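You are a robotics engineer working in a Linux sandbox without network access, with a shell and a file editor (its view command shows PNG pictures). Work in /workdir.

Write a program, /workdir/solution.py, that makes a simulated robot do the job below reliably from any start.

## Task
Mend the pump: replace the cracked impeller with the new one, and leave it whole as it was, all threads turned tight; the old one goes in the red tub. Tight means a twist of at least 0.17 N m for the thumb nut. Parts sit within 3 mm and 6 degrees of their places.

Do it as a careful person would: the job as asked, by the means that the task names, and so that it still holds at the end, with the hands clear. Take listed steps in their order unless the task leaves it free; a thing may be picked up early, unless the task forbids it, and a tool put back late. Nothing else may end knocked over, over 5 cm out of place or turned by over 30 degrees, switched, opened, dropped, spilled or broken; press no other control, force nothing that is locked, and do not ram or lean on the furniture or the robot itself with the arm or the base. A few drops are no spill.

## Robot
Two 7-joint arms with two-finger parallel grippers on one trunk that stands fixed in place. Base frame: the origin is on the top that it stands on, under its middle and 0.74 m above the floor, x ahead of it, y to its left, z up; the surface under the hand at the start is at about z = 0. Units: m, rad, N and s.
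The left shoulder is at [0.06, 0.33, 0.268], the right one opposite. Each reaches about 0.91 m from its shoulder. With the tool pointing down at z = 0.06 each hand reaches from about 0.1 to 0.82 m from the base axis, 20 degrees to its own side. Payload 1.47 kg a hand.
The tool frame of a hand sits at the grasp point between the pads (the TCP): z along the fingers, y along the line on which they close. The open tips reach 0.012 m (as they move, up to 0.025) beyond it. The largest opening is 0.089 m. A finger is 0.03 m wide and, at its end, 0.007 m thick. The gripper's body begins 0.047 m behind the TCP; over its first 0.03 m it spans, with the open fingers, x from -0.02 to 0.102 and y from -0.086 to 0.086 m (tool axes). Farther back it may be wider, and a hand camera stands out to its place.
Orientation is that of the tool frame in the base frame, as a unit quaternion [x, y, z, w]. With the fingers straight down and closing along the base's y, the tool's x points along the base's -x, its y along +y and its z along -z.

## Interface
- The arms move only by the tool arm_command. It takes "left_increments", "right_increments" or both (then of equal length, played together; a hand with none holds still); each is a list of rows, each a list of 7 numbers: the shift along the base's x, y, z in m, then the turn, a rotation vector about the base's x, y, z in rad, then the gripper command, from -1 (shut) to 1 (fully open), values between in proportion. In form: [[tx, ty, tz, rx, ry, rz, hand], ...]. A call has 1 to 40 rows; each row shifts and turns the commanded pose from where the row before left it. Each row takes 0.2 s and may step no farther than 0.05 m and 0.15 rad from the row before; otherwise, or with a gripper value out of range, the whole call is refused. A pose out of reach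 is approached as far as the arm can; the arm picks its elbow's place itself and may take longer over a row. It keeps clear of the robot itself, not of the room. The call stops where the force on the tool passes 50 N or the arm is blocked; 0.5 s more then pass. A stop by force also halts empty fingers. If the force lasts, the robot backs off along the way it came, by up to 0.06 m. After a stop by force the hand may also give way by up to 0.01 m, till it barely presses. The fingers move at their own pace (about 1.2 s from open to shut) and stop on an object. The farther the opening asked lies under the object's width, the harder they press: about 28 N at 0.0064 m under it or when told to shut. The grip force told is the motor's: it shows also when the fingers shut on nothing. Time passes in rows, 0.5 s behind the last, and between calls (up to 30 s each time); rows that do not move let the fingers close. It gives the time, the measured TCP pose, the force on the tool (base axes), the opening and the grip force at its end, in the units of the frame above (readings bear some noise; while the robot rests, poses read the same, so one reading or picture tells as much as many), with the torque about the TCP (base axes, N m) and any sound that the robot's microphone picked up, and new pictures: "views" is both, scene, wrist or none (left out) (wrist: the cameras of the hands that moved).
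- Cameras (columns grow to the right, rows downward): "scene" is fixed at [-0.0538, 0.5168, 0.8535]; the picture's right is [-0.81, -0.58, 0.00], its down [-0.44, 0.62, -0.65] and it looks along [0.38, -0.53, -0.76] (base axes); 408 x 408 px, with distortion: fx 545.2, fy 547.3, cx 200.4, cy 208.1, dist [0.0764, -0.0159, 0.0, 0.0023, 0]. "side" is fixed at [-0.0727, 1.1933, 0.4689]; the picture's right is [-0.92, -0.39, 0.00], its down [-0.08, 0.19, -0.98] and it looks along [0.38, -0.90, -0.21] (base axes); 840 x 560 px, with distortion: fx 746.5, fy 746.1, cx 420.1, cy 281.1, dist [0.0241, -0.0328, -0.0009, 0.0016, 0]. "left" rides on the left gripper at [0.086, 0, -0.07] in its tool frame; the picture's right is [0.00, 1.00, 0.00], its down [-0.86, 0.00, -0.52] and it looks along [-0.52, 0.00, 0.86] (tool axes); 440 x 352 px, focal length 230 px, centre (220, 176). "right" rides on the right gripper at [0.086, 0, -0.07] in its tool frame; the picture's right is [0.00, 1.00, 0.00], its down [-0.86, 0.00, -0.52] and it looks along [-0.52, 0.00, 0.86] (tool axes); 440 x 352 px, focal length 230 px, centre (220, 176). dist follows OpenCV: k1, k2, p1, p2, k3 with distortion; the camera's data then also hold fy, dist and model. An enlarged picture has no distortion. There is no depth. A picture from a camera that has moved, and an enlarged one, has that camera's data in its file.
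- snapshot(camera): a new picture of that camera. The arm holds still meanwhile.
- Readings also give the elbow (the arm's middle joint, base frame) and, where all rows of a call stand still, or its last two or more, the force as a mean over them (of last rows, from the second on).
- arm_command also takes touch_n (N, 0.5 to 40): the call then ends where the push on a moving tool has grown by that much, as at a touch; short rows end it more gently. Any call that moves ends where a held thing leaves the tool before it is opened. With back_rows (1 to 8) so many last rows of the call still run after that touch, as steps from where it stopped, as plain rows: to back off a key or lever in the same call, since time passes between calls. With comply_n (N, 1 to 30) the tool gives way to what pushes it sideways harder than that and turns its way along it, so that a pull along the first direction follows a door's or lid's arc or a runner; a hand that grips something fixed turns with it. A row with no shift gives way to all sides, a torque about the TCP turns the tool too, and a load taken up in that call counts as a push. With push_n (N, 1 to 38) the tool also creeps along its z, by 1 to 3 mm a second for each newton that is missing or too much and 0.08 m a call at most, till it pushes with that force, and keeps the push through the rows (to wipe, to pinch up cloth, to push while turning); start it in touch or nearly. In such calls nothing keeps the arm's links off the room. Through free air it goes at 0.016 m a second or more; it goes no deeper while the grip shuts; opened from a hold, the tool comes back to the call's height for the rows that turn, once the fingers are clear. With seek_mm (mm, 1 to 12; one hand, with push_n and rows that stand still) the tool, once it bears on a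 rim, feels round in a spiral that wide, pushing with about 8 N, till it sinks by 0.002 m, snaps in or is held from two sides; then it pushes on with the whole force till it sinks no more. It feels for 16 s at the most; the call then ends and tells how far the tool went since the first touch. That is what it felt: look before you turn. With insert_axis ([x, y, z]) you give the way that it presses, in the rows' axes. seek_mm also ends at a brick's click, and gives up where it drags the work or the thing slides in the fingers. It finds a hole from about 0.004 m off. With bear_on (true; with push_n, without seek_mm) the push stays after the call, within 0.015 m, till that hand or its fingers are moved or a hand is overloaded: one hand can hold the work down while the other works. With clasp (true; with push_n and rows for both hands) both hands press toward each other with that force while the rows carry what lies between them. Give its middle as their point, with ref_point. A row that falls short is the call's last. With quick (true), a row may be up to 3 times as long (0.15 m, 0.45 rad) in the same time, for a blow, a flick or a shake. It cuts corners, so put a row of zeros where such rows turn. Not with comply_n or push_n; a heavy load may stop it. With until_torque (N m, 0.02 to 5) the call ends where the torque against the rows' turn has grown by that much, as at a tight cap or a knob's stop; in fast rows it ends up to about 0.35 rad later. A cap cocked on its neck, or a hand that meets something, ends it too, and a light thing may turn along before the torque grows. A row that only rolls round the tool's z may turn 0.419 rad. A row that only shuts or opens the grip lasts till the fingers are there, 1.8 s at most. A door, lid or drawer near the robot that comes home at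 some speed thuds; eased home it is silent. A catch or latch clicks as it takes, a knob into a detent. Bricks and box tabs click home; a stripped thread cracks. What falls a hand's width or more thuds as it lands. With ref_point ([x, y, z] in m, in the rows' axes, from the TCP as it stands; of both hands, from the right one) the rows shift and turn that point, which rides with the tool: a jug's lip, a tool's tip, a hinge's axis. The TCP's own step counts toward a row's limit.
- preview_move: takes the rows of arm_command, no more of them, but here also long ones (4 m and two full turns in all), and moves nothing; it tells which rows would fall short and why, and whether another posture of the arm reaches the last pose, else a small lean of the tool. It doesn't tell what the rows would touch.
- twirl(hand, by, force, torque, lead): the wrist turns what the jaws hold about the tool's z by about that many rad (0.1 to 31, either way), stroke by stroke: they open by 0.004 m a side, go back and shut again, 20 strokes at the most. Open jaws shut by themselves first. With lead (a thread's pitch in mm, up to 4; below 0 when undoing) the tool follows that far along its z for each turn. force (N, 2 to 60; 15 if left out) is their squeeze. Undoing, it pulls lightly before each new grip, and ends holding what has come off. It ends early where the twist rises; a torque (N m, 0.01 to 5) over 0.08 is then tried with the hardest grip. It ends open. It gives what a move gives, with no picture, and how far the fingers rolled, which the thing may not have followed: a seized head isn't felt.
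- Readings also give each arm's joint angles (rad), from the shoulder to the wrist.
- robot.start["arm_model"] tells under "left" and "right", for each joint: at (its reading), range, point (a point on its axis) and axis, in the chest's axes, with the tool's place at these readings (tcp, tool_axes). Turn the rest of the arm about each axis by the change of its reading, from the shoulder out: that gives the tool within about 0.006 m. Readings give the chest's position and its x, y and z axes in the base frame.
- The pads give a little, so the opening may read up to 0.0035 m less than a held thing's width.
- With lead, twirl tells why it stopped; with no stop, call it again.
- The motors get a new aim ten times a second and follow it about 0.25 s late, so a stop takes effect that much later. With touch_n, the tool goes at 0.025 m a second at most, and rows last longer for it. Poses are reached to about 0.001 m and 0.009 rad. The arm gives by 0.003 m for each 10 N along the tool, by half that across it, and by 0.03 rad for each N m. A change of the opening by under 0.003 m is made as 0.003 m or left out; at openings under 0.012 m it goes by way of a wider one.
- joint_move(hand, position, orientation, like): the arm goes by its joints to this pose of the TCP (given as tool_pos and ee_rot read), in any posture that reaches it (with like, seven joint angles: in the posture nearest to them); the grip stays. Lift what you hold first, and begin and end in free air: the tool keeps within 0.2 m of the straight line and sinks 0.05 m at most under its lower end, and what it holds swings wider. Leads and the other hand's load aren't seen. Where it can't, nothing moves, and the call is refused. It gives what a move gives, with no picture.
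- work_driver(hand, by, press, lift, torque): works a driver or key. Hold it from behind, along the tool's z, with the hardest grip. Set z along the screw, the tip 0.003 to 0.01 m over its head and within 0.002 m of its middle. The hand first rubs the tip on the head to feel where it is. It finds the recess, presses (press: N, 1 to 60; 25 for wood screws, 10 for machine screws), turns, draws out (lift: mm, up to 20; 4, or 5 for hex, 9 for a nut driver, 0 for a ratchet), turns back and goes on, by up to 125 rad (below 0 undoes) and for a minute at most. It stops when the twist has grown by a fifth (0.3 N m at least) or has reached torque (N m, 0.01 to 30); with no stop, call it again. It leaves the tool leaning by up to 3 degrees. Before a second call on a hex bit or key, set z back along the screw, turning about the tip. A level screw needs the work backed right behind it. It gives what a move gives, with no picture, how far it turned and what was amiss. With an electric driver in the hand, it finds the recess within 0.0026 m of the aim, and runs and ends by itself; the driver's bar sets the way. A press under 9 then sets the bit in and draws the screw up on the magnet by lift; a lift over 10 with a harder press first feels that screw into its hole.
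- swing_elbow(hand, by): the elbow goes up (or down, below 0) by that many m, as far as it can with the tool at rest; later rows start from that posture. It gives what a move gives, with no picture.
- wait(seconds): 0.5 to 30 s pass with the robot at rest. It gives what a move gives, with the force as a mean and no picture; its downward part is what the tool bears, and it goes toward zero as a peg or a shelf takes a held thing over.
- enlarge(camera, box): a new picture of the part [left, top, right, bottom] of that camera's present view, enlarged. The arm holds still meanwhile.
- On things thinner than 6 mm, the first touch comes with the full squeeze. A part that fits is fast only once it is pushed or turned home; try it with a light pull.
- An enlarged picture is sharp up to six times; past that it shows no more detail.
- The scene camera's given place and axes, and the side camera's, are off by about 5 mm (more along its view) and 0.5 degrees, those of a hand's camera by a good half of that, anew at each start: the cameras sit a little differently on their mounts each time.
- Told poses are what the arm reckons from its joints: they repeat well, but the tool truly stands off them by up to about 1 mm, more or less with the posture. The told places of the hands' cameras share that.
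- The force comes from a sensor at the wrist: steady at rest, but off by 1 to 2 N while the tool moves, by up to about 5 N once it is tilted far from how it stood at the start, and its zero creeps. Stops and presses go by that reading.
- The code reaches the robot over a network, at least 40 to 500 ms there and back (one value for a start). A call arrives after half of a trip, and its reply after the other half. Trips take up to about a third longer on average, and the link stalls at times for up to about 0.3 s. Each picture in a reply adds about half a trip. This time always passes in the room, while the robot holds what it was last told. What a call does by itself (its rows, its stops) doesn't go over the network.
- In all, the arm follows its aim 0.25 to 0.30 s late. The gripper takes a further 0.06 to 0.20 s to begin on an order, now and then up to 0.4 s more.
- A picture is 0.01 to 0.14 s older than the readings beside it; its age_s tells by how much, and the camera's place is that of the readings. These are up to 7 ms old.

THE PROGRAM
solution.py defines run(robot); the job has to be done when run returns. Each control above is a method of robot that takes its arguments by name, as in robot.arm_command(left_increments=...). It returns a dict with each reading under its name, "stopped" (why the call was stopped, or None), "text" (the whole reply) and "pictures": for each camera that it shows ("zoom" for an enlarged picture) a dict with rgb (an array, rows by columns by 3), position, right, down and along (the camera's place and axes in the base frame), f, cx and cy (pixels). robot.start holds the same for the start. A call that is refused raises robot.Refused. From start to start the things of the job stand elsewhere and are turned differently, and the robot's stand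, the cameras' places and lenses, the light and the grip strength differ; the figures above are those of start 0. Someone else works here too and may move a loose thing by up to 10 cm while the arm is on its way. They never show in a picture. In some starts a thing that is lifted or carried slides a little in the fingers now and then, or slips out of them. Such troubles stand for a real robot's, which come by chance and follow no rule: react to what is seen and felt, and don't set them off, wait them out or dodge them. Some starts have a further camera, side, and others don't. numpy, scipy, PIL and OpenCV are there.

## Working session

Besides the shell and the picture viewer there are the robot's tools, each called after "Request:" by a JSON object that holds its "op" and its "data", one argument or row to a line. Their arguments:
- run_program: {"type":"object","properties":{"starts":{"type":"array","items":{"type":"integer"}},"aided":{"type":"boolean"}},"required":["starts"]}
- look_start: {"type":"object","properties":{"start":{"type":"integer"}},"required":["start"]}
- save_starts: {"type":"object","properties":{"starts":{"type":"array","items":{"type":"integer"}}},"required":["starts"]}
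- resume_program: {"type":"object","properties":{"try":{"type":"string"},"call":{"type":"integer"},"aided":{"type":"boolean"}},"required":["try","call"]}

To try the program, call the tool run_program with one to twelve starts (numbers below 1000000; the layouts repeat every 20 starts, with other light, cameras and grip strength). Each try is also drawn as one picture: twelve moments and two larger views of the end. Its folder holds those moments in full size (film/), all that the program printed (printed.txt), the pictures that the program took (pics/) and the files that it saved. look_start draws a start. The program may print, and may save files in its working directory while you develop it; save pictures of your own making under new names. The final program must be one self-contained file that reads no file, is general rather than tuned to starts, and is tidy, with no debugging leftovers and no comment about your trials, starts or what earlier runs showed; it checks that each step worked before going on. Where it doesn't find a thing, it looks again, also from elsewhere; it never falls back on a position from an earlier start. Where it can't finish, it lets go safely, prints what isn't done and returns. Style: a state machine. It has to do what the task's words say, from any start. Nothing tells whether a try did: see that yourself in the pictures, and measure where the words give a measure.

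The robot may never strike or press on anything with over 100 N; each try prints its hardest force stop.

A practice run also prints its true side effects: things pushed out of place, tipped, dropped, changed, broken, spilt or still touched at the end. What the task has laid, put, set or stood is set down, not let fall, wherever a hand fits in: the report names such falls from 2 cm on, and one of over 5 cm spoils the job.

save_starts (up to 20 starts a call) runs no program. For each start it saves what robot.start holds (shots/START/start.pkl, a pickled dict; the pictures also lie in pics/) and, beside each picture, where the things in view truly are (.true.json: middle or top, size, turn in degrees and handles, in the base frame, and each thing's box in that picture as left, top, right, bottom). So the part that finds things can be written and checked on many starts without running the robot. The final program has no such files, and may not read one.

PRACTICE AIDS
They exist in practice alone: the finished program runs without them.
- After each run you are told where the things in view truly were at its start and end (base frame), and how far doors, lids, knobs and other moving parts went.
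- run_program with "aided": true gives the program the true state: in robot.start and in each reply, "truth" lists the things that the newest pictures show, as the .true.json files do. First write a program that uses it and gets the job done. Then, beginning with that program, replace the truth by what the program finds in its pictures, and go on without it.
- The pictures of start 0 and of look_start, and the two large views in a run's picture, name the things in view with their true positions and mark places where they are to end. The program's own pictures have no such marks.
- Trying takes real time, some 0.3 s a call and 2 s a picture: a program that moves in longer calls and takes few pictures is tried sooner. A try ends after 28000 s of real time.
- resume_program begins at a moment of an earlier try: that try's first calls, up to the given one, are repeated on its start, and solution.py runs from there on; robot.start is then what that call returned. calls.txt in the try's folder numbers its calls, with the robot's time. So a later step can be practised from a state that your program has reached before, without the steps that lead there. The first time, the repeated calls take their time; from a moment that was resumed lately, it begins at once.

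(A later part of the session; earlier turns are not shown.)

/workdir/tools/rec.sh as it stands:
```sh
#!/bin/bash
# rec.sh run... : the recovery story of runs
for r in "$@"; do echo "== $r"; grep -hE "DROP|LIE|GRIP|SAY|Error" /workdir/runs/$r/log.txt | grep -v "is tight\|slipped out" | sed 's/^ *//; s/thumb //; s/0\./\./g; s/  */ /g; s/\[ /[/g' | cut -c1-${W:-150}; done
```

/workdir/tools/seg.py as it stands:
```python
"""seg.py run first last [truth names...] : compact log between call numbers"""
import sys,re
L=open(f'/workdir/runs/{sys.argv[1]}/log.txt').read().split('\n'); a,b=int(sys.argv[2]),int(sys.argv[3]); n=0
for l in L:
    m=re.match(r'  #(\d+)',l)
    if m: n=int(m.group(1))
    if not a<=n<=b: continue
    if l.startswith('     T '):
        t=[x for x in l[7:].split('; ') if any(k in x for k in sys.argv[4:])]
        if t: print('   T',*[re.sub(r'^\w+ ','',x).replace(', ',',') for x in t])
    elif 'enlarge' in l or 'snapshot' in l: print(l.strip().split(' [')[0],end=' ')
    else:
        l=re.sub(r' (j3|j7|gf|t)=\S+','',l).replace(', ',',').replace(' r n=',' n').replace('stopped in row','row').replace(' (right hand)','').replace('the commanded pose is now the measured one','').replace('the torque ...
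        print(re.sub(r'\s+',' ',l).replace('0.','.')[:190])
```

```bash
cd /workdir && W=170 tools/rec.sh 040_start1 040_start4; W=170 tools/rec.sh 040_start8 | head -22
```

```text
== 040_start1
DROP nut 2 #123 at [.258 .1 .143]
LIE NUT #145 n=3 mid=[.015 .149 .012] vote=[-. -2. -1.] tilt=90 s=.55 truth nut err=[-.4 1.2 .2] tilt=90 3s
GRIP right #149 cost=.25 yaw=.52 lean=-10>70 w=25 tcp=[.008 .145 .032]
SAY SET_ASIDE: something is in the way under the nut 2
LIE NUT #206 n=3 mid=[.475 -.27 .009] vote=[-. -1. -3.] tilt=178 s=.60 truth nut err=[.8 .3 .2] tilt=180 3s
GRIP right #210 cost=1.88 yaw=-2.30 lean=-10>70 w=25 tcp=[.479 -.265 .029]
SAY SET_ASIDE: something is in the way under the nut 2
SAY RECOVER: the arm was stopped: stopped in row 2 (right hand): the arm was blocked (forearm on something outside); the commanded pose is now the measured one
SAY RECOVER: the arm was stopped: stopped in row 2 (right hand): the arm was blocked; the commanded pose is now the measured one
SAY RECOVER: the arm was stopped: stopped in row 2 (right hand): the arm was blocked; the commanded pose is now the measured one
SAY RECOVER: the arm was stopped: stopped in row 2 (right hand): the arm was blocked (forearm on something outside); the commanded pose is now the measured one
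SAY RECOVER: the arm was stopped: stopped in row 2 (right hand): the arm was blocked; the commanded pose is now the measured one
LIE NUT #275 n=3 mid=[.508 -.408 .015] vote=[3. -1. -5.] tilt=147 s=.31 truth nut err=[1.2 .4 3.5] tilt=53 3s
SAY Not finished: the nut 2 was not found.
SAY Not done: the nut 1 is on the table.
SAY Not done: the nut 2 is astray.
SAY Not done: the nut 3 is not known to be tight.
SAY Not done: the cracked impeller is in the pump.
SAY Not done: the new impeller is on the table.
== 040_start4
DROP nut 2 #109 at [.218 .117 .18 ]
LIE NUT #131 n=3 mid=[.174 .156 .009] vote=[-1. -1. 8.] tilt=3 s=.67 truth nut err=[-. -.1 -.1] tilt=0 3s
DROP nut 3 #164 at [.156 .004 .18 ]
LIE NUT #186 n=3 mid=[.354 -.007 .012] vote=[. -4. -1.] tilt=91 s=.51 truth nut err=[-.4 -.2 -.2] tilt=90 3s
GRIP right #189 cost=2.05 yaw=.41 lean=0>0 w=18 tcp=[.354 -.007 .03 ]
LIE NUT #224 n=3 mid=[.333 -.201 .013] vote=[-4. -. 1.] tilt=167 s=.33 truth nut err=[2.5 -1.4 1.1] tilt=90 3s
GRIP right #227 cost=1.66 yaw=-1.52 lean=0>70 w=25 tcp=[.332 -.198 .031]
SAY RETRIEVE: the fingers did not close on the nut 3
LIE NUT #251 n=3 mid=[.333 -.2 .011] vote=[1. -. -.] tilt=86 s=.49 truth nut err=[1. -.8 -.6] tilt=90 3s
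GRIP right #255 cost=.20 yaw=-3.06 lean=-10>70 w=25 tcp=[.341 -.199 .032]
SAY Not finished: there is no room on the table for the nut 3.
SAY Not done: the nut 1 is on the table.
SAY Not done: the nut 2 is on the table.
SAY Not done: the nut 3 is astray.
SAY Not done: the cracked impeller is in the pump.
SAY Not done: the new impeller is on the table.
== 040_start8
LIE NUT #86 n=3 mid=[.367 .094 .008] vote=[-1. . -2.] tilt=178 s=.53 2s
GRIP right #90 cost=1.97 yaw=-3.19 lean=-10>70 w=25 tcp=[.371 .094 .029]
LIE NUT #121 n=3 mid=[.485 -.162 .011] vote=[-1. . 1.] tilt=52 s=.62 truth nut err=[.4 .9 -1.3] tilt=53 3s
GRIP right #121 None
GRIP right #121 None
SAY RETRIEVE: no hand can get at the nut 1
LIE NUT #140 n=3 mid=[.486 -.162 .011] vote=[-2. . 1.] tilt=53 s=.62 truth nut err=[.8 .7 -1.3] tilt=53 3s
GRIP right #140 None
GRIP right #140 None
SAY RETRIEVE: no hand can get at the nut 1
LIE NUT #159 n=3 mid=[.486 -.162 .011] vote=[-2. 1. 1.] tilt=55 s=.60 truth nut err=[.6 .8 -.8] tilt=53 3s
GRIP right #159 None
GRIP right #159 None
SAY RETRIEVE: no hand can get at the nut 1
LIE NUT #179 n=3 mid=[.486 -.162 .01 ] vote=[-2. 1. 2.] tilt=52 s=.57 truth nut err=[.6 .7 -1.7] tilt=53 3s
GRIP right #179 None
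GRIP right #179 None
SAY RETRIEVE: no hand can get at the nut 1
LIE NUT #198 n=3 mid=[.486 -.162 .011] vote=[-2. . 1.] tilt=53 s=.63 truth nut err=[.5 1. -.9] tilt=53 3s
GRIP right #198 None
GRIP right #198 None
```

```bash
cd /workdir && python3 tools/seg.py 040_start1 149 175 zzz | cut -c1-150 | grep -v "d=\[.0,.0,.0\],.00.*o=.02[45]. $" ; echo; python3 tools/seg.py 040_start1 214 228 zzz | cut -c1-170; grep -n "#22[0-7] " runs/040_start1/log.txt | grep -o "#22.\|j3=.*j7=\S*" | paste -s | cut -c1-300
```

```text
 #149 n4 d=[.0,.0,-133.4],.00 p=[.0018,.1413,.0706] yaw=.517 F=[-.2,-.3,.2] Tz=.01 o=.041 
 GRIP right #149 cost=.25 yaw=.52 lean=-10>70 w=25 tcp=[.008 .145 .032]
 #150 n1 d=[-.1,.5,.7],.00 p=[.0015,.1424,.0719] yaw=.518 F=[-.2,-.4,.4] Tz=.01 o=.041 
 #151 n14 d=[6.1,3.4,-39.4],.00 p=[.0085,.1461,.0327] yaw=.518 F=[-.4,.0,.2] Tz=-.01 o=.041 
 #152 n2 d=[.0,.0,.0],.00 p=[.0085,.1462,.0328] yaw=.518 F=[-.2,.0,.3] Tz=-.01 o=.023 
 #153 n2 d=[.0,.0,8.0],.00 p=[.0085,.1458,.0404] yaw=.518 F=[-.4,.0,-.5] Tz=-.01 o=.023 
 #154 n8 d=[-6.1,-3.4,39.4],.00 p=[.002,.1426,.0801] yaw=.518 F=[-.1,-.1,-.1] Tz=-.01 o=.023 
STATE SET_ASIDE thumb nut 2 #154
 #156 n2 d=[.0,.0,36.4],.00 p=[.0017,.1421,.1165] yaw=.518 F=[-.4,.1,-.3] Tz=.0 o=.023 
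 #157 n2 d=[.0,.0,.0],.00 p=[.0013,.1422,.1165] yaw=.520 F=[.1,.0,-.4] Tz=-.01 o=.023 
 #158 n21 d=[36.3,-211.6,.0],-2.49 p=[.3627,-.0698,.1162] yaw=-1.967 F=[-.1,.5,-.3] Tz=-.02 o=.023 
 #159 n2 d=[.0,.0,4.0],.00 p=[.362,-.0694,.1569] yaw=-1.967 F=[.1,.2,-.3] Tz=-.01 o=.023 
 #160 n1 d=[17.2,-1.0,.0],-.12 p=[.3796,-.0795,.1564] yaw=-2.090 F=[.3,.2,-.5] Tz=-.02 o=.023 
 #161 n4 d=[.0,.0,8.0],.00 p=[.3791,-.0795,.2363] yaw=-2.090 F=[-.1,.1,-.4] Tz=-.01 o=.023 
 #162 n4 d=[68.6,-4.3,.0],-.47 p=[.4479,-.1198,.2362] yaw=-2.561 F=[.0,.0,-.6] Tz=-.02 o=.023 
 #163 n6 d=[.0,.0,-12.0],.00 p=[.4475,-.1194,.1165] yaw=-2.561 F=[.1,-.1,-.2] Tz=-.01 o=.023 
 #164 n1 d=[17.2,-1.1,.0],-.12 p=[.4654,-.1297,.1164] yaw=-2.682 F=[-.2,.3,-.4] Tz=-.01 o=.023 
 #165 n8 d=[.0,.0,.0],.00 p=[.4654,-.1294,.1167] yaw=-2.686 F=[-1.2,-.1,-.6] Tz=-.04 o=.023 
 #166 n2 d=[.0,.0,-4.0],.00 p=[.4653,-.1297,.0765] yaw=-2.682 F=[-1.2,-.8,-.3] Tz=.03 o=.023 
 #167 n2 d=[.0,.0,.0],.00 p=[.4655,-.1296,.0765] yaw=-2.681 F=[-1.4,-.5,-1.3] Tz=-.03 o=.023 
 #168 n1 d=[.0,.0,-2.6],.00 p=[.4654,-.1293,.0745] yaw=-2.681 F=[-1.7,-.6,-.8] Tz=-.02 o=.023 
 #169 n8 d=[.0,.0,-38.0],.00 p=[.465,-.1317,.0481] yaw=-2.689 F=[-1.5,-1.2,-1.0] Tz=.06 o=.023 the right forearm leant on something,up to 18 N | stops
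SAY SET_ASIDE: something is in the way under the thumb nut 2
STATE RECOVER thumb nut 2 #169
 #170 n0 d=[.0,.0,.0],.00 p=[.465,-.1322,.0481] yaw=-2.687 F=[-1.4,-.6,-.9] Tz=-.01 o=.023 stops so far: 1
 #172 n4 d=[-33.8,-16.4,13.8],.00 p=[.4309,-.1481,.0623] yaw=-2.691 F=[-1.3,-.8,-1.1] Tz=.04 o=.023 stops so far: 1
STATE SET_ASIDE thumb nut 2 #172
 #174 n3 d=[.0,.0,54.9],.00 p=[.4306,-.1481,.1166] yaw=-2.691 F=[-1.8,-1.1,-.8] Tz=.04 o=.023 stops so far: 1
 #175 n9 d=[.0,.0,.0],.00 p=[.4303,-.148,.1173] yaw=-2.677 F=[-.3,-.1,-.4] Tz=-.02 o=.023 stops so far: 1

 #214 n8 d=[4.6,5.2,39.4],.00 p=[.4838,-.259,.0761] yaw=-2.300 F=[.2,.5,-.8] Tz=-.01 o=.0241 hardest press of base,trunk or arm so far: 45 N | stops so far: 2
STATE SET_ASIDE thumb nut 2 #214
 #216 n1 d=[.0,.0,8.2],.00 p=[.4833,-.2592,.0845] yaw=-2.300 F=[.1,.4,-.6] Tz=-.01 o=.0241 hardest press of base,trunk or arm so far: 45 N | stops so far: 2
 #217 n2 d=[.0,.0,.0],.00 p=[.4844,-.259,.0841] yaw=-2.298 F=[-.1,.0,-.1] Tz=.0 o=.0241 hardest press of base,trunk or arm so far: 45 N | stops so far: 2
 #218 n5 d=[21.3,-.4,.0],-.69 p=[.5054,-.2598,.0846] yaw=-2.983 F=[.0,.4,-.4] Tz=-.01 o=.0241 hardest press of base,trunk or arm so far: 45 N | stops so far: 2
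 #219 n9 d=[.0,.0,.0],.00 p=[.5048,-.259,.0853] yaw=-2.984 F=[-.8,-.2,-.1] Tz=.07 o=.0241 hardest press of base,trunk or arm so far: 45 N | stops so far: 2
 #220 n1 d=[.0,.0,-1.4],.00 p=[.5049,-.2597,.0738] yaw=-2.984 F=[-.9,-.6,-1.1] Tz=.08 o=.0241 hardest press of base,trunk or arm so far: 45 N | stops so far: 2
 #221 n8 d=[.0,.0,-38.0],.00 p=[.5055,-.2611,.0385] yaw=-2.992 F=[-.8,-.5,-1.0] Tz=.08 o=.0241 the right forearm leant on something,up to 30 N | hardest press of base,tru
SAY SET_ASIDE: something is in the way under the thumb nut 2
STATE RECOVER thumb nut 2 #221
 #222 n0 d=[.0,.0,.0],.00 p=[.5055,-.2612,.0385] yaw=-2.992 F=[-1.0,-.2,-1.1] Tz=.05 o=.0241 the right forearm leant on something,up to 8 N | hardest press of base,trunk 
 #224 n4 d=[-37.2,-5.6,13.6],.00 p=[.5043,-.2677,.0394] yaw=-3.009 F=[-.4,-.7,-1.1] Tz=.12 o=.0241 the right forearm leant on something,up to 122 N | hardest press of bas
SAY RECOVER: the arm was stopped: row 2: the arm was blocked (forearm on something outside); 
STATE RECOVER thumb nut 2 #224
 #225 n0 d=[.0,.0,.0],.00 p=[.5043,-.2678,.0396] yaw=-3.009 F=[-.5,-.4,-1.1] Tz=.08 o=.0241 the right forearm leant on something,up to 20 N | hardest press of base,trunk 
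 #227 n4 d=[-37.2,-4.9,13.8],.00 p=[.5047,-.2707,.0394] yaw=-3.017 F=[-.7,-.5,-1.0] Tz=.09 o=.0241 the right forearm leant on something,up to 40 N | hardest press of base
SAY RECOVER: the arm was stopped: row 2: the arm was blocked; 
STATE RECOVER thumb nut 2 #227
 #228 n0 d=[.0,.0,.0],.00 p=[.5047,-.2706,.0394] yaw=-3.018 F=[-.7,-.6,-1.0] Tz=.1 o=.0241 the right forearm leant on something,up to 10 N | hardest press of base,trunk o
#220	j3=0.024 j7=-0.016	#221	j3=0.382 j7=-0.389	#221	#222	j3=0.382 j7=-0.389	#224	j3=0.464 j7=-0.496	#224	#225	j3=0.464 j7=-0.496	#227	j3=0.478 j7=-0.513	#227
```

View /workdir/runs/040_start1/film.png

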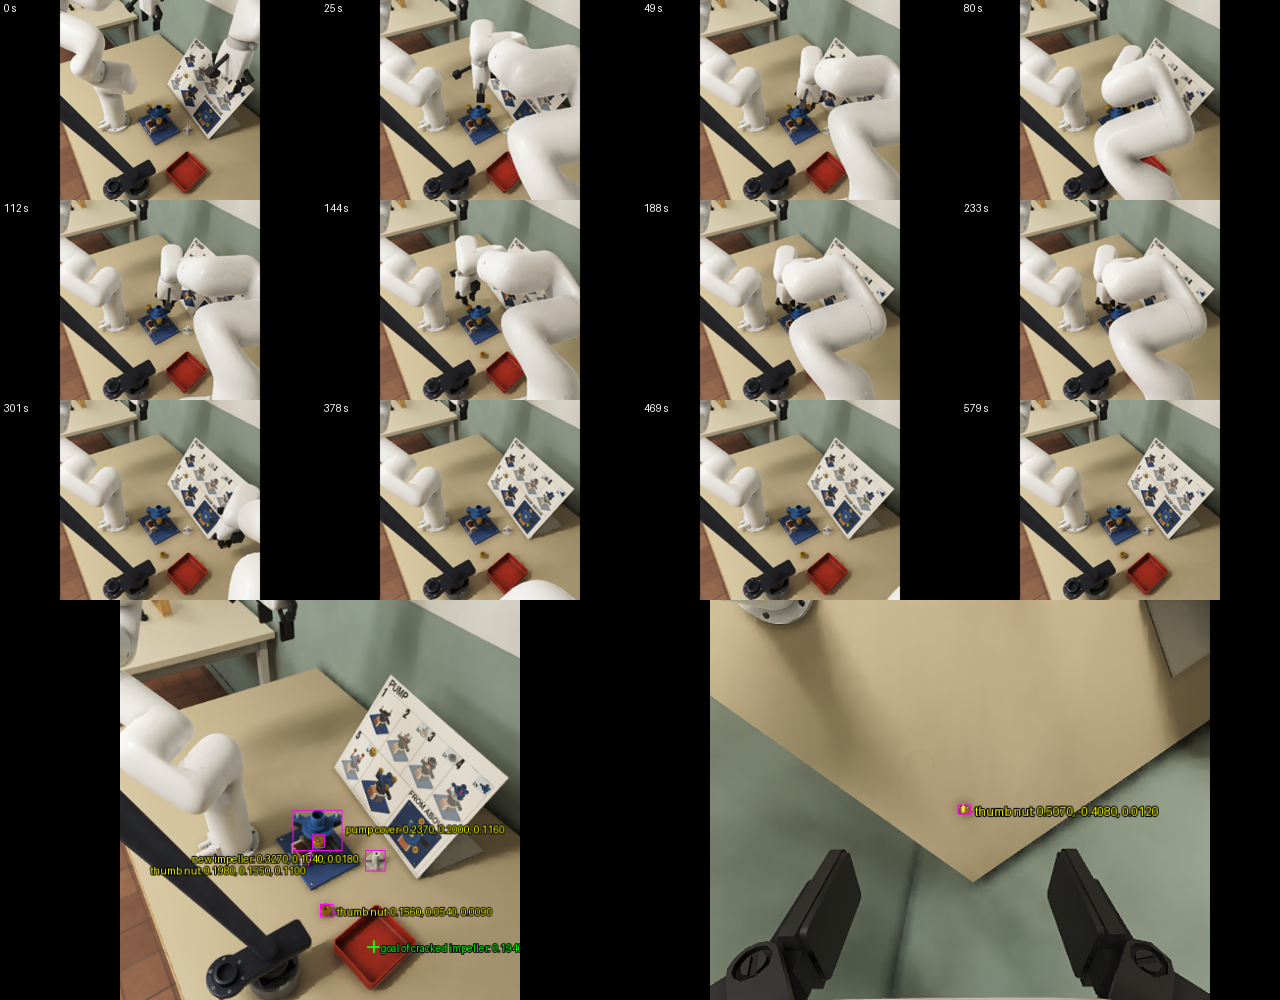

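```bash
cd /workdir && wc -l prog.py && sed -n 1,420p prog.py
```

```text
1705 prog.py
"""Mend the pump: swap its cracked impeller for the new one.

The right hand does the work while the left stands aside. Things are found by
colour in the hand camera and measured by fitting their edges. The place of a
part is the middle of its top face. Units are m, rad and N, in the base frame.
"""
import collections
import enum
import itertools

import cv2
import numpy as np
from scipy.optimize import least_squares
from scipy.spatial.transform import Rotation

MM = 0.001
TURN = 2 * np.pi
UP = np.array([0.0, 0.0, 1.0])

FULL_OPENING = 0.089
WRIST_LIMIT = 2.85
LEANS = np.radians(np.arange(-55, 81, 5))

SURVEY_HEIGHT = 0.42
FREE_HEIGHT = 0.205      # of the TCP, with the hand clear of the pump
CARRY_HEIGHT = 0.05      # of the lowest point of the hand and its load
CLEARANCE = 0.015
HOVER = 0.04
OPEN_SPACE = (0.30, -0.05, 0.0)

BASE_SIZE = (0.138, 0.168)
STUD_CIRCLE = 0.052
PITCH = 0.8 * MM
NUT_LOOSE_RISE = 6 * MM
NUT_PLAY = 0.2 * MM
SNUG_TORQUE = 0.08
TORQUE_ROUNDS = (SNUG_TORQUE, 0.16, 0.25, 0.25)
LEAST_TORQUE = 0.20

TUB_SIZE = (0.13, 0.11)
TUB_RIM = 0.035
TUB_FLOOR = 0.004
LEAFLET_WIDTH = 0.42

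GOOD_FIT = 0.25
FAIR_FIT = 0.32
SURE_FIT = 0.5
TROUBLES_ALLOWED = 25

SURVEY_POSES = [(0.19, 0.10, 0.0), (0.19, -0.14, 0.0), (0.36, 0.10, -1.57), (0.36, -0.10, -3.1),
                (0.30, -0.30, -1.57), (0.33, 0.18, 0.0), (0.20, 0.0, -3.1), (0.33, 0.10, -4.5)]

# Colour classes: ranges of log(red / green) and log(blue / green), relative to the table.
COLOURS = {
    'table': ((-0.14, 0.14), (-0.22, 0.09)),
    'pale': ((-0.13, 0.06), (0.06, 0.32)),
    'brass': ((-0.08, 0.45), (-4.0, -0.45)),
    'brown': ((0.10, 0.50), (-1.20, -0.28)),
    'red': ((0.70, 4.0), (-0.60, 0.40)),
    'blue': ((-4.0, -0.50), (0.40, 4.0)),
    'bluish': ((-4.0, -0.20), (0.35, 4.0)),
}


class Trouble(Exception):
    """A step did not work out; the job takes stock and goes on."""


class Hopeless(Exception):
    """The job cannot be finished."""


def unit(vectors):
    return vectors / np.linalg.norm(vectors, axis=-1, keepdims=True)


def heading(angle):
    """The level unit vector at this angle about z."""
    return np.stack([np.cos(angle), np.sin(angle), np.zeros_like(angle)], axis=-1)


def spin(angle):
    return Rotation.from_rotvec([0.0, 0.0, angle])


def wrap(angle, period=TURN):
    return (angle + period / 2) % period - period / 2


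def at_height(point, z):
    return np.array([point[0], point[1], z])


def apart(a, b):
    """The level distance between points."""
    return np.linalg.norm(np.asarray(a)[..., :2] - np.asarray(b)[..., :2], axis=-1)


def bearing(start, end):
    return np.arctan2(end[1] - start[1], end[0] - start[0])


def turn_of(rotation):
    return bearing(np.zeros(3), rotation.apply([1.0, 0.0, 0.0]))


def grid(half, step, axes=2):
    """Shifts on a square or a cubic grid."""
    ticks = np.arange(-round(half / step), round(half / step) + 1) * step
    return np.stack(np.meshgrid(ticks, ticks, ticks if axes == 3 else 0.0), axis=-1).reshape(-1, 3)


def circle(centre, radius, first=0.0, last=TURN, count=72):
    """Points and tangents of a level arc."""
    angles = first + (np.arange(count) + 0.5) * (last - first) / count
    return centre + radius * heading(angles), heading(angles + TURN / 4)


def line(start, end, count=16):
    """Points and tangents of a straight edge."""
    return np.linspace(start, end, count), np.tile(unit(end - start), (count, 1))


def joined(edges):
    points, tangents = zip(*edges)
    return np.vstack(points), np.vstack(tangents)


# ---------------------------------------------------------------------- parts

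NUDGES = [np.zeros(3)] + [size * MM * heading(quarter * TURN / 4)
                          for size in (0.7, 1.4) for quarter in (0, 2, 1, 3)]


class Kind:
    """A sort of part: a turned profile (radius, height over its top, in mm) and how to handle it."""

    CELL = 0.05 * MM

    def __init__(self, profile, width, opening, tcp_above, seat, entry, rests,
                 marks=None, period=None):
        self.profile = np.array(profile, float) * MM
        self.width = width          # where it is gripped
        self.opening = opening      # of the fingers on their way round it
        self.tcp_above = tcp_above  # height of the TCP over its top in the grip
        self.seat = seat            # height of its top in the whole pump
        self.entry = entry          # height of its top where it first meets the pump
        self.rests = np.radians(rests)  # tilts at which it rests, and how far off it may be let go
        self.marks = marks          # edges that show how it is turned
        self.period = period        # the turn after which it looks the same

        self.height = -self.profile[:, 1].min()
        self.size = self.profile[:, 0].max()
        self.walls = [(r, low, high) for (r, low), (same, high) in itertools.pairwise(self.profile)
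                      if r == same and low < high]
        self.body = np.vstack([circle(z * UP, r, count=36)[0] for r, low, high in self.walls
                               for z in np.linspace(low, high, 3)])
        self.cloud = self.body
        if marks:
            self.cloud = np.vstack([self.body, marks[0][::2], marks[0][::2] * [1, 1, 0] - self.height * UP])
        self.radius = apart(self.cloud, UP).max()
        self.middle = np.average(self.body[:, 2], weights=apart(self.body, UP)) * UP
        cells = np.round(np.abs(self.profile) / self.CELL + [0, 1]).astype(np.int32)
        solid = np.zeros(cells.max(axis=0)[::-1] + 3, np.uint8)
        cv2.fillPoly(solid, [cells], 1)
        self.solid = cv2.erode(solid, np.ones((3, 3), np.uint8))

    def contains(self, points):
        row = np.clip(1 - points[..., 2] / self.CELL, 0, self.solid.shape[0] - 1)
        column = np.minimum(apart(points, np.zeros(2)) / self.CELL, self.solid.shape[1] - 1)
        return self.solid[np.round(row).astype(int), np.round(column).astype(int)] > 0

    def seen_from(self, eye, edges):
        """Those of the edges that the part does not hide from the eye, all in the part's frame."""
        points, tangents = joined(edges)
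        ranges = np.geomspace(0.2 * MM, 0.04, 40)[:, None]
        hidden = self.contains(points[:, None] + ranges * unit(eye - points)[:, None]).any(axis=1)
        return points[~hidden], tangents[~hidden]

    def top_edges(self, eye):
        return self.seen_from(eye, (circle(z * UP, r) for r, z in self.profile if z > -2 * MM))

    def all_edges(self, eye):
        """The rims and the outline, as evenly spaced points."""
        spacing = self.size / 6
        edges = [circle(z * UP, r, count=int(TURN * r / spacing)) for r, z in self.profile if z < 0]
        for (r, low, high), side in itertools.product(self.walls, (-1, 1)):
            foot = r * heading(bearing(self.middle, eye) + side * np.arccos(min(r / apart(eye, UP), 1)))
            edges.append(line(foot + low * UP, foot + high * UP, 1 + int((high - low) / spacing)))
        return self.seen_from(eye, edges)


def ear_marks():
    edges = []
    for angle in np.arange(3) * TURN / 3:
        centre = STUD_CIRCLE * heading(angle) - 38 * MM * UP
        edges += [circle(centre, 3.4 * MM, count=24),
                  circle(centre, 11.2 * MM, angle - 1.7, angle + 1.7, 32)]
    return joined(edges)


def vane_marks():
    edges = []
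    for angle, side in itertools.product(np.arange(4) * TURN / 4, (-1, 1)):
        flank = side * 1.2 * MM * heading(angle + TURN / 4) - 24 * MM * UP
        edges.append(line(flank + 9 * MM * heading(angle), flank + 22 * MM * heading(angle)))
    return joined(edges)


NUT = Kind([(3.35, -18), (8, -18), (8, -13), (12.5, -13), (12.5, -0.6), (11.85, 0), (4.0, 0),
            (3.35, -0.7)],
           width=0.0245, opening=0.032, tcp_above=0.012, seat=0.119, entry=0.135,
           rests=[(0, 20), (90, 25), (180, 15)])
COVER = Kind([(11.95, -46), (35, -46), (35, -40), (21, -40), (21, -27), (15, -27), (15, -0.6),
              (14.35, 0), (12.55, 0), (11.95, -0.6)],
             width=0.030, opening=0.046, tcp_above=0.003, seat=0.139, entry=0.163,
             rests=[(0, 62), (120, 25), (180, 10)], marks=ear_marks(), period=TURN / 3)
PLATE = Kind([(12, -25), (26, -25), (26, -20), (34, -20), (34, -16), (17, -16), (17, -0.7),
              (16.4, 0), (12.6, 0), (12, -0.6)],
             width=0.034, opening=0.046, tcp_above=0.013, seat=0.109, entry=0.117,
             rests=[(0, 72), (180, 50)])
IMPELLER = Kind([(3.45, -36), (23, -36), (23, -33), (8, -33), (8, -0.6), (7.35, 0), (4.1, 0),
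                 (3.45, -0.6)],
                width=0.016, opening=0.030, tcp_above=0.010, seat=0.106, entry=0.127,
                rests=[(0, 50), (114, 25), (180, 10)], marks=vane_marks(), period=TURN / 4)


class Where(enum.Enum):
    SEATED = 'in the pump'
    HELD = 'in the hand'
    ASIDE = 'on the table'
    ASTRAY = 'astray'
    IN_TUB = 'in the tub'


class Part:
    def __init__(self, name, kind, colour, where):
        self.name, self.kind, self.colour, self.where = name, kind, colour, where
        self.place = None     # where it was last known to be
        self.turn = 0.0       # how it was turned there, if upright
        self.lie = None       # its rotation there, if not
        self.seat = None      # its place in the pump
        self.seat_turn = 0.0
        self.seat_yaw = 0.0   # the hand's yaw when the seat was measured
        self.misses = []      # rotations of the hand in which it could not be taken
        self.run_down = False
        self.tight = False

    def blocks(self):
        """The part as it stands, for keeping clear of it."""
        kind, top = self.kind, self.place[2]
        steps = [(r, high) for r, _, high in kind.walls]
        if kind is COVER and self.where is not Where.SEATED:
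            steps.append((kind.radius, 8 * MM - kind.height))
        return [block(self.place, top + high, r, bottom=top - kind.height) for r, high in steps]


class Hold:
    """A part in the hand: its place and rotation in the tool frame."""

    def __init__(self, part, place, rotation, width, lean=None):
        self.part, self.place, self.rotation, self.width = part, place, rotation, width
        self.makeshift = lean is not None  # only good for setting it down again
        self.lean = lean or 0.0            # of the hand, for setting it down

    @property
    def cloud(self):
        return self.place + self.rotation.apply(self.part.kind.cloud)


# ------------------------------------------------------------------- pictures

class View:
    """A picture of a hand camera, with the error of the camera's mount taken out."""

    def __init__(self, picture, told_eye, told_axes, mount):
        self.rgb = np.asarray(picture['rgb'], np.float32)
        self.f = picture['f']
        self.centre = np.array([picture['cx'], picture['cy']]) - 0.5
        self.told_eye, self.told_axes = told_eye, told_axes
        self.fields = {}
        self.remount(mount)

    def remount(self, mount):
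        self.eye = self.told_eye + self.told_axes @ mount[:3]
        self.axes = self.told_axes @ Rotation.from_rotvec(mount[3:]).as_matrix()

    def pixels(self, points):
        local = (np.asarray(points) - self.eye) @ self.axes
        return self.centre + self.f * local[..., :2] / np.maximum(local[..., 2:], 1e-3)

    def on_level(self, pixels, z):
        """Where the rays of these pixels meet the level plane at height z."""
        slope = (np.asarray(pixels, float) - self.centre) / self.f
        rays = np.concatenate([slope, np.ones_like(slope[..., :1])], axis=-1) @ self.axes.T
        return self.eye + rays * (z - self.eye[2]) / np.minimum(rays[..., 2:], -1e-3)

    def pixel_size(self, point):
        return (point - self.eye) @ self.axes[:, 2] / self.f

    def sample(self, image, points):
        """The image's values at a two-dimensional array of points; zero outside the picture."""
        return cv2.remap(image, self.pixels(points).astype(np.float32), None, cv2.INTER_LINEAR)

    def chroma(self):
        """Per pixel: log(red / green), log(blue / green) and log(green)."""
        red, green, blue = np.log(cv2.GaussianBlur(self.rgb, (0, 0), 0.7) + 4).transpose(2, 0, 1)
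        return np.dstack([red - green, blue - green, green])

    def table_colour(self):
        return np.median(self.chroma()[:int(0.6 * len(self.rgb))].reshape(-1, 3), axis=0)

    def mask(self, colour, table):
        def within(name):
            (a0, a1), (b0, b1) = COLOURS[name]
            return ((a0 < chroma[..., 0]) & (chroma[..., 0] < a1)
                    & (b0 < chroma[..., 1]) & (chroma[..., 1] < b1))

        chroma = self.chroma() - table
        lit = chroma[..., 2] > (-0.9 if colour in ('pale', 'table') else -2.2)
        if colour == 'pale':
            bare = (within('table') & lit).astype(np.float32)
            weight = cv2.blur(bare, (91, 91)) + 0.02
            for channel in (0, 1):
                chroma[..., channel] -= cv2.blur(chroma[..., channel] * bare, (91, 91)) / weight
        return (within(colour) & lit).astype(np.uint8)

    def blobs(self, mask, z):
        """The patches of a mask, largest first: (middle at height z, area, pixels)."""
        kernel = np.ones((3, 3), np.uint8)
        mask = cv2.morphologyEx(cv2.morphologyEx(mask, cv2.MORPH_CLOSE, kernel), cv2.MORPH_OPEN, kernel)
        count, labels, stats, middles = cv2.connectedComponentsWithStats(mask)
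        found = []
        for label in range(1, count):
            middle = self.on_level(middles[label], z)
            area = stats[label, cv2.CC_STAT_AREA] * self.pixel_size(middle) ** 2
            if area > 5e-5 and apart(middle, self.eye) < 0.8:
                found.append((middle, area, np.argwhere(labels == label)[:, ::-1]))
        return sorted(found, key=lambda blob: -blob[1])

    def edge_field(self, sigma):
        """Per pixel: the strength of the edge there and its direction, as a doubled angle."""
        sigma = max(0.7, round(float(sigma), 1))
        if sigma not in self.fields:
            smooth = cv2.GaussianBlur(self.rgb, (0, 0), sigma)
            du = cv2.Sobel(smooth, cv2.CV_32F, 1, 0) * sigma / 8
            dv = cv2.Sobel(smooth, cv2.CV_32F, 0, 1) * sigma / 8
            size = np.sqrt((du * du + dv * dv).sum(axis=2)) + 1e-3
            field = np.dstack([(dv * dv - du * du).sum(axis=2), -2 * (du * dv).sum(axis=2)])
            self.fields[sigma] = (field / (size * (size + 8))[..., None]).astype(np.float32)
        return self.fields[sigma]

    def match(self, points, tangents, shifts, blur):
        """How well the edges lie on edges of the picture (1 at best), for each of the shifts."""
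        du, dv = unit(self.pixels(points + 1e-4 * tangents) - self.pixels(points)).T
        field = self.edge_field(blur / self.pixel_size(points.mean(axis=0)))
        seen = self.sample(field, points + shifts[:, None])
        return (seen * np.column_stack([du * du - dv * dv, 2 * du * dv])).sum(axis=2).mean(axis=1)

    def fit_top(self, kind, guess, search):
        """The place of an upright part near the guess, and how well it fits."""
        place = np.array(guess, float)
        for half, step, blur in ((search, 0.5 * MM, 0.45 * MM), (0.6 * MM, 0.1 * MM, 0.2 * MM)):
            points, tangents = kind.top_edges(self.eye - place)
            shifts = grid(half, step)
            scores = self.match(points + place, tangents, shifts, blur)
            place += shifts[scores.argmax()]
        return place, scores.max()

    def fit_on_axis(self, kind, guess, search, off_axis):
        """The place of an upright part that is straight above or below the guess; None if there is none."""
        place, score = self.fit_top(kind, guess, search)
        ray = place - self.eye
        top = self.eye + ray * ((guess - self.eye)[:2] @ ray[:2]) / (ray[:2] @ ray[:2])
        return top if score > GOOD_FIT and apart(top, guess) < off_axis else None

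    def fit_marks(self, kind, place, turn):
        """The place and the turn (the one nearest to `turn`) that a part's marks show."""
        points, tangents = kind.marks
        for span, half, blur in ((kind.period / 2, 1.0 * MM, 0.7 * MM), (0.03, 1.0 * MM, 0.3 * MM)):
            shifts = grid(half, half / 5 if span < 0.1 else half)
            turns = turn + np.linspace(-span, span, 21 if span < 0.1 else 91)
            scores = np.array([self.match(spin(t).apply(points) + place, spin(t).apply(tangents),
                                          shifts, blur) for t in turns])
            best_turn, best_shift = np.unravel_index(scores.argmax(), scores.shape)
            place, turn = place + shifts[best_shift], turns[best_turn]
        return place, turn, scores.max()


def pump_features(x, y, turn):
    """The tops of the three nuts and of the cover, for a pump at this place."""
    nuts = np.array([x, y, NUT.seat]) + STUD_CIRCLE * heading(turn + np.arange(3) * TURN / 3)
    return np.vstack([nuts, [x, y, COVER.seat]])


def find_pump(view, table):
    """The pump's (x, y, turn), from three brass nuts in a triangle round something blue."""
    brass = [middle for middle, area, _ in view.blobs(view.mask('brass', table), NUT.seat - 5 * MM)
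             if 1e-4 < area < 1.2e-3]
    blue = view.mask('bluish', table).astype(np.float32)
    base = grid(0.45, 0.05) * [*BASE_SIZE, 0]
    for trio in map(np.array, itertools.combinations(brass[:12], 3)):
        if np.abs(apart(trio, np.roll(trio, 1, axis=0)) - STUD_CIRCLE * np.sqrt(3)).max() > 9 * MM:
            continue
        middle = trio.mean(axis=0)
        if view.sample(blue, circle(at_height(middle, 0.1), 0.028)[0][None]).mean() > 0.6:
            arms = (trio - middle) @ [1, 1j, 0]
            turns = (np.angle((arms ** 3).sum()) + np.array([0, TURN, -TURN])) / 3
            bases = np.array([at_height(middle, 8 * MM) + spin(turn).apply(base) for turn in turns])
            return np.r_[middle[:2], turns[view.sample(blue, bases).sum(axis=1).argmax()]]
    return None


def fit_mount(sightings, mount, pump):
    """Adjust the camera's mount and the pump's place to sightings (view, feature, pixel)."""
    def misfits(unknown):
        features = pump_features(*unknown[6:])
        errors = [unknown[:3] / (3 * MM), unknown[3:6] / 0.005]
        for view, index, pixel in sightings:
            view.remount(unknown[:6])
```

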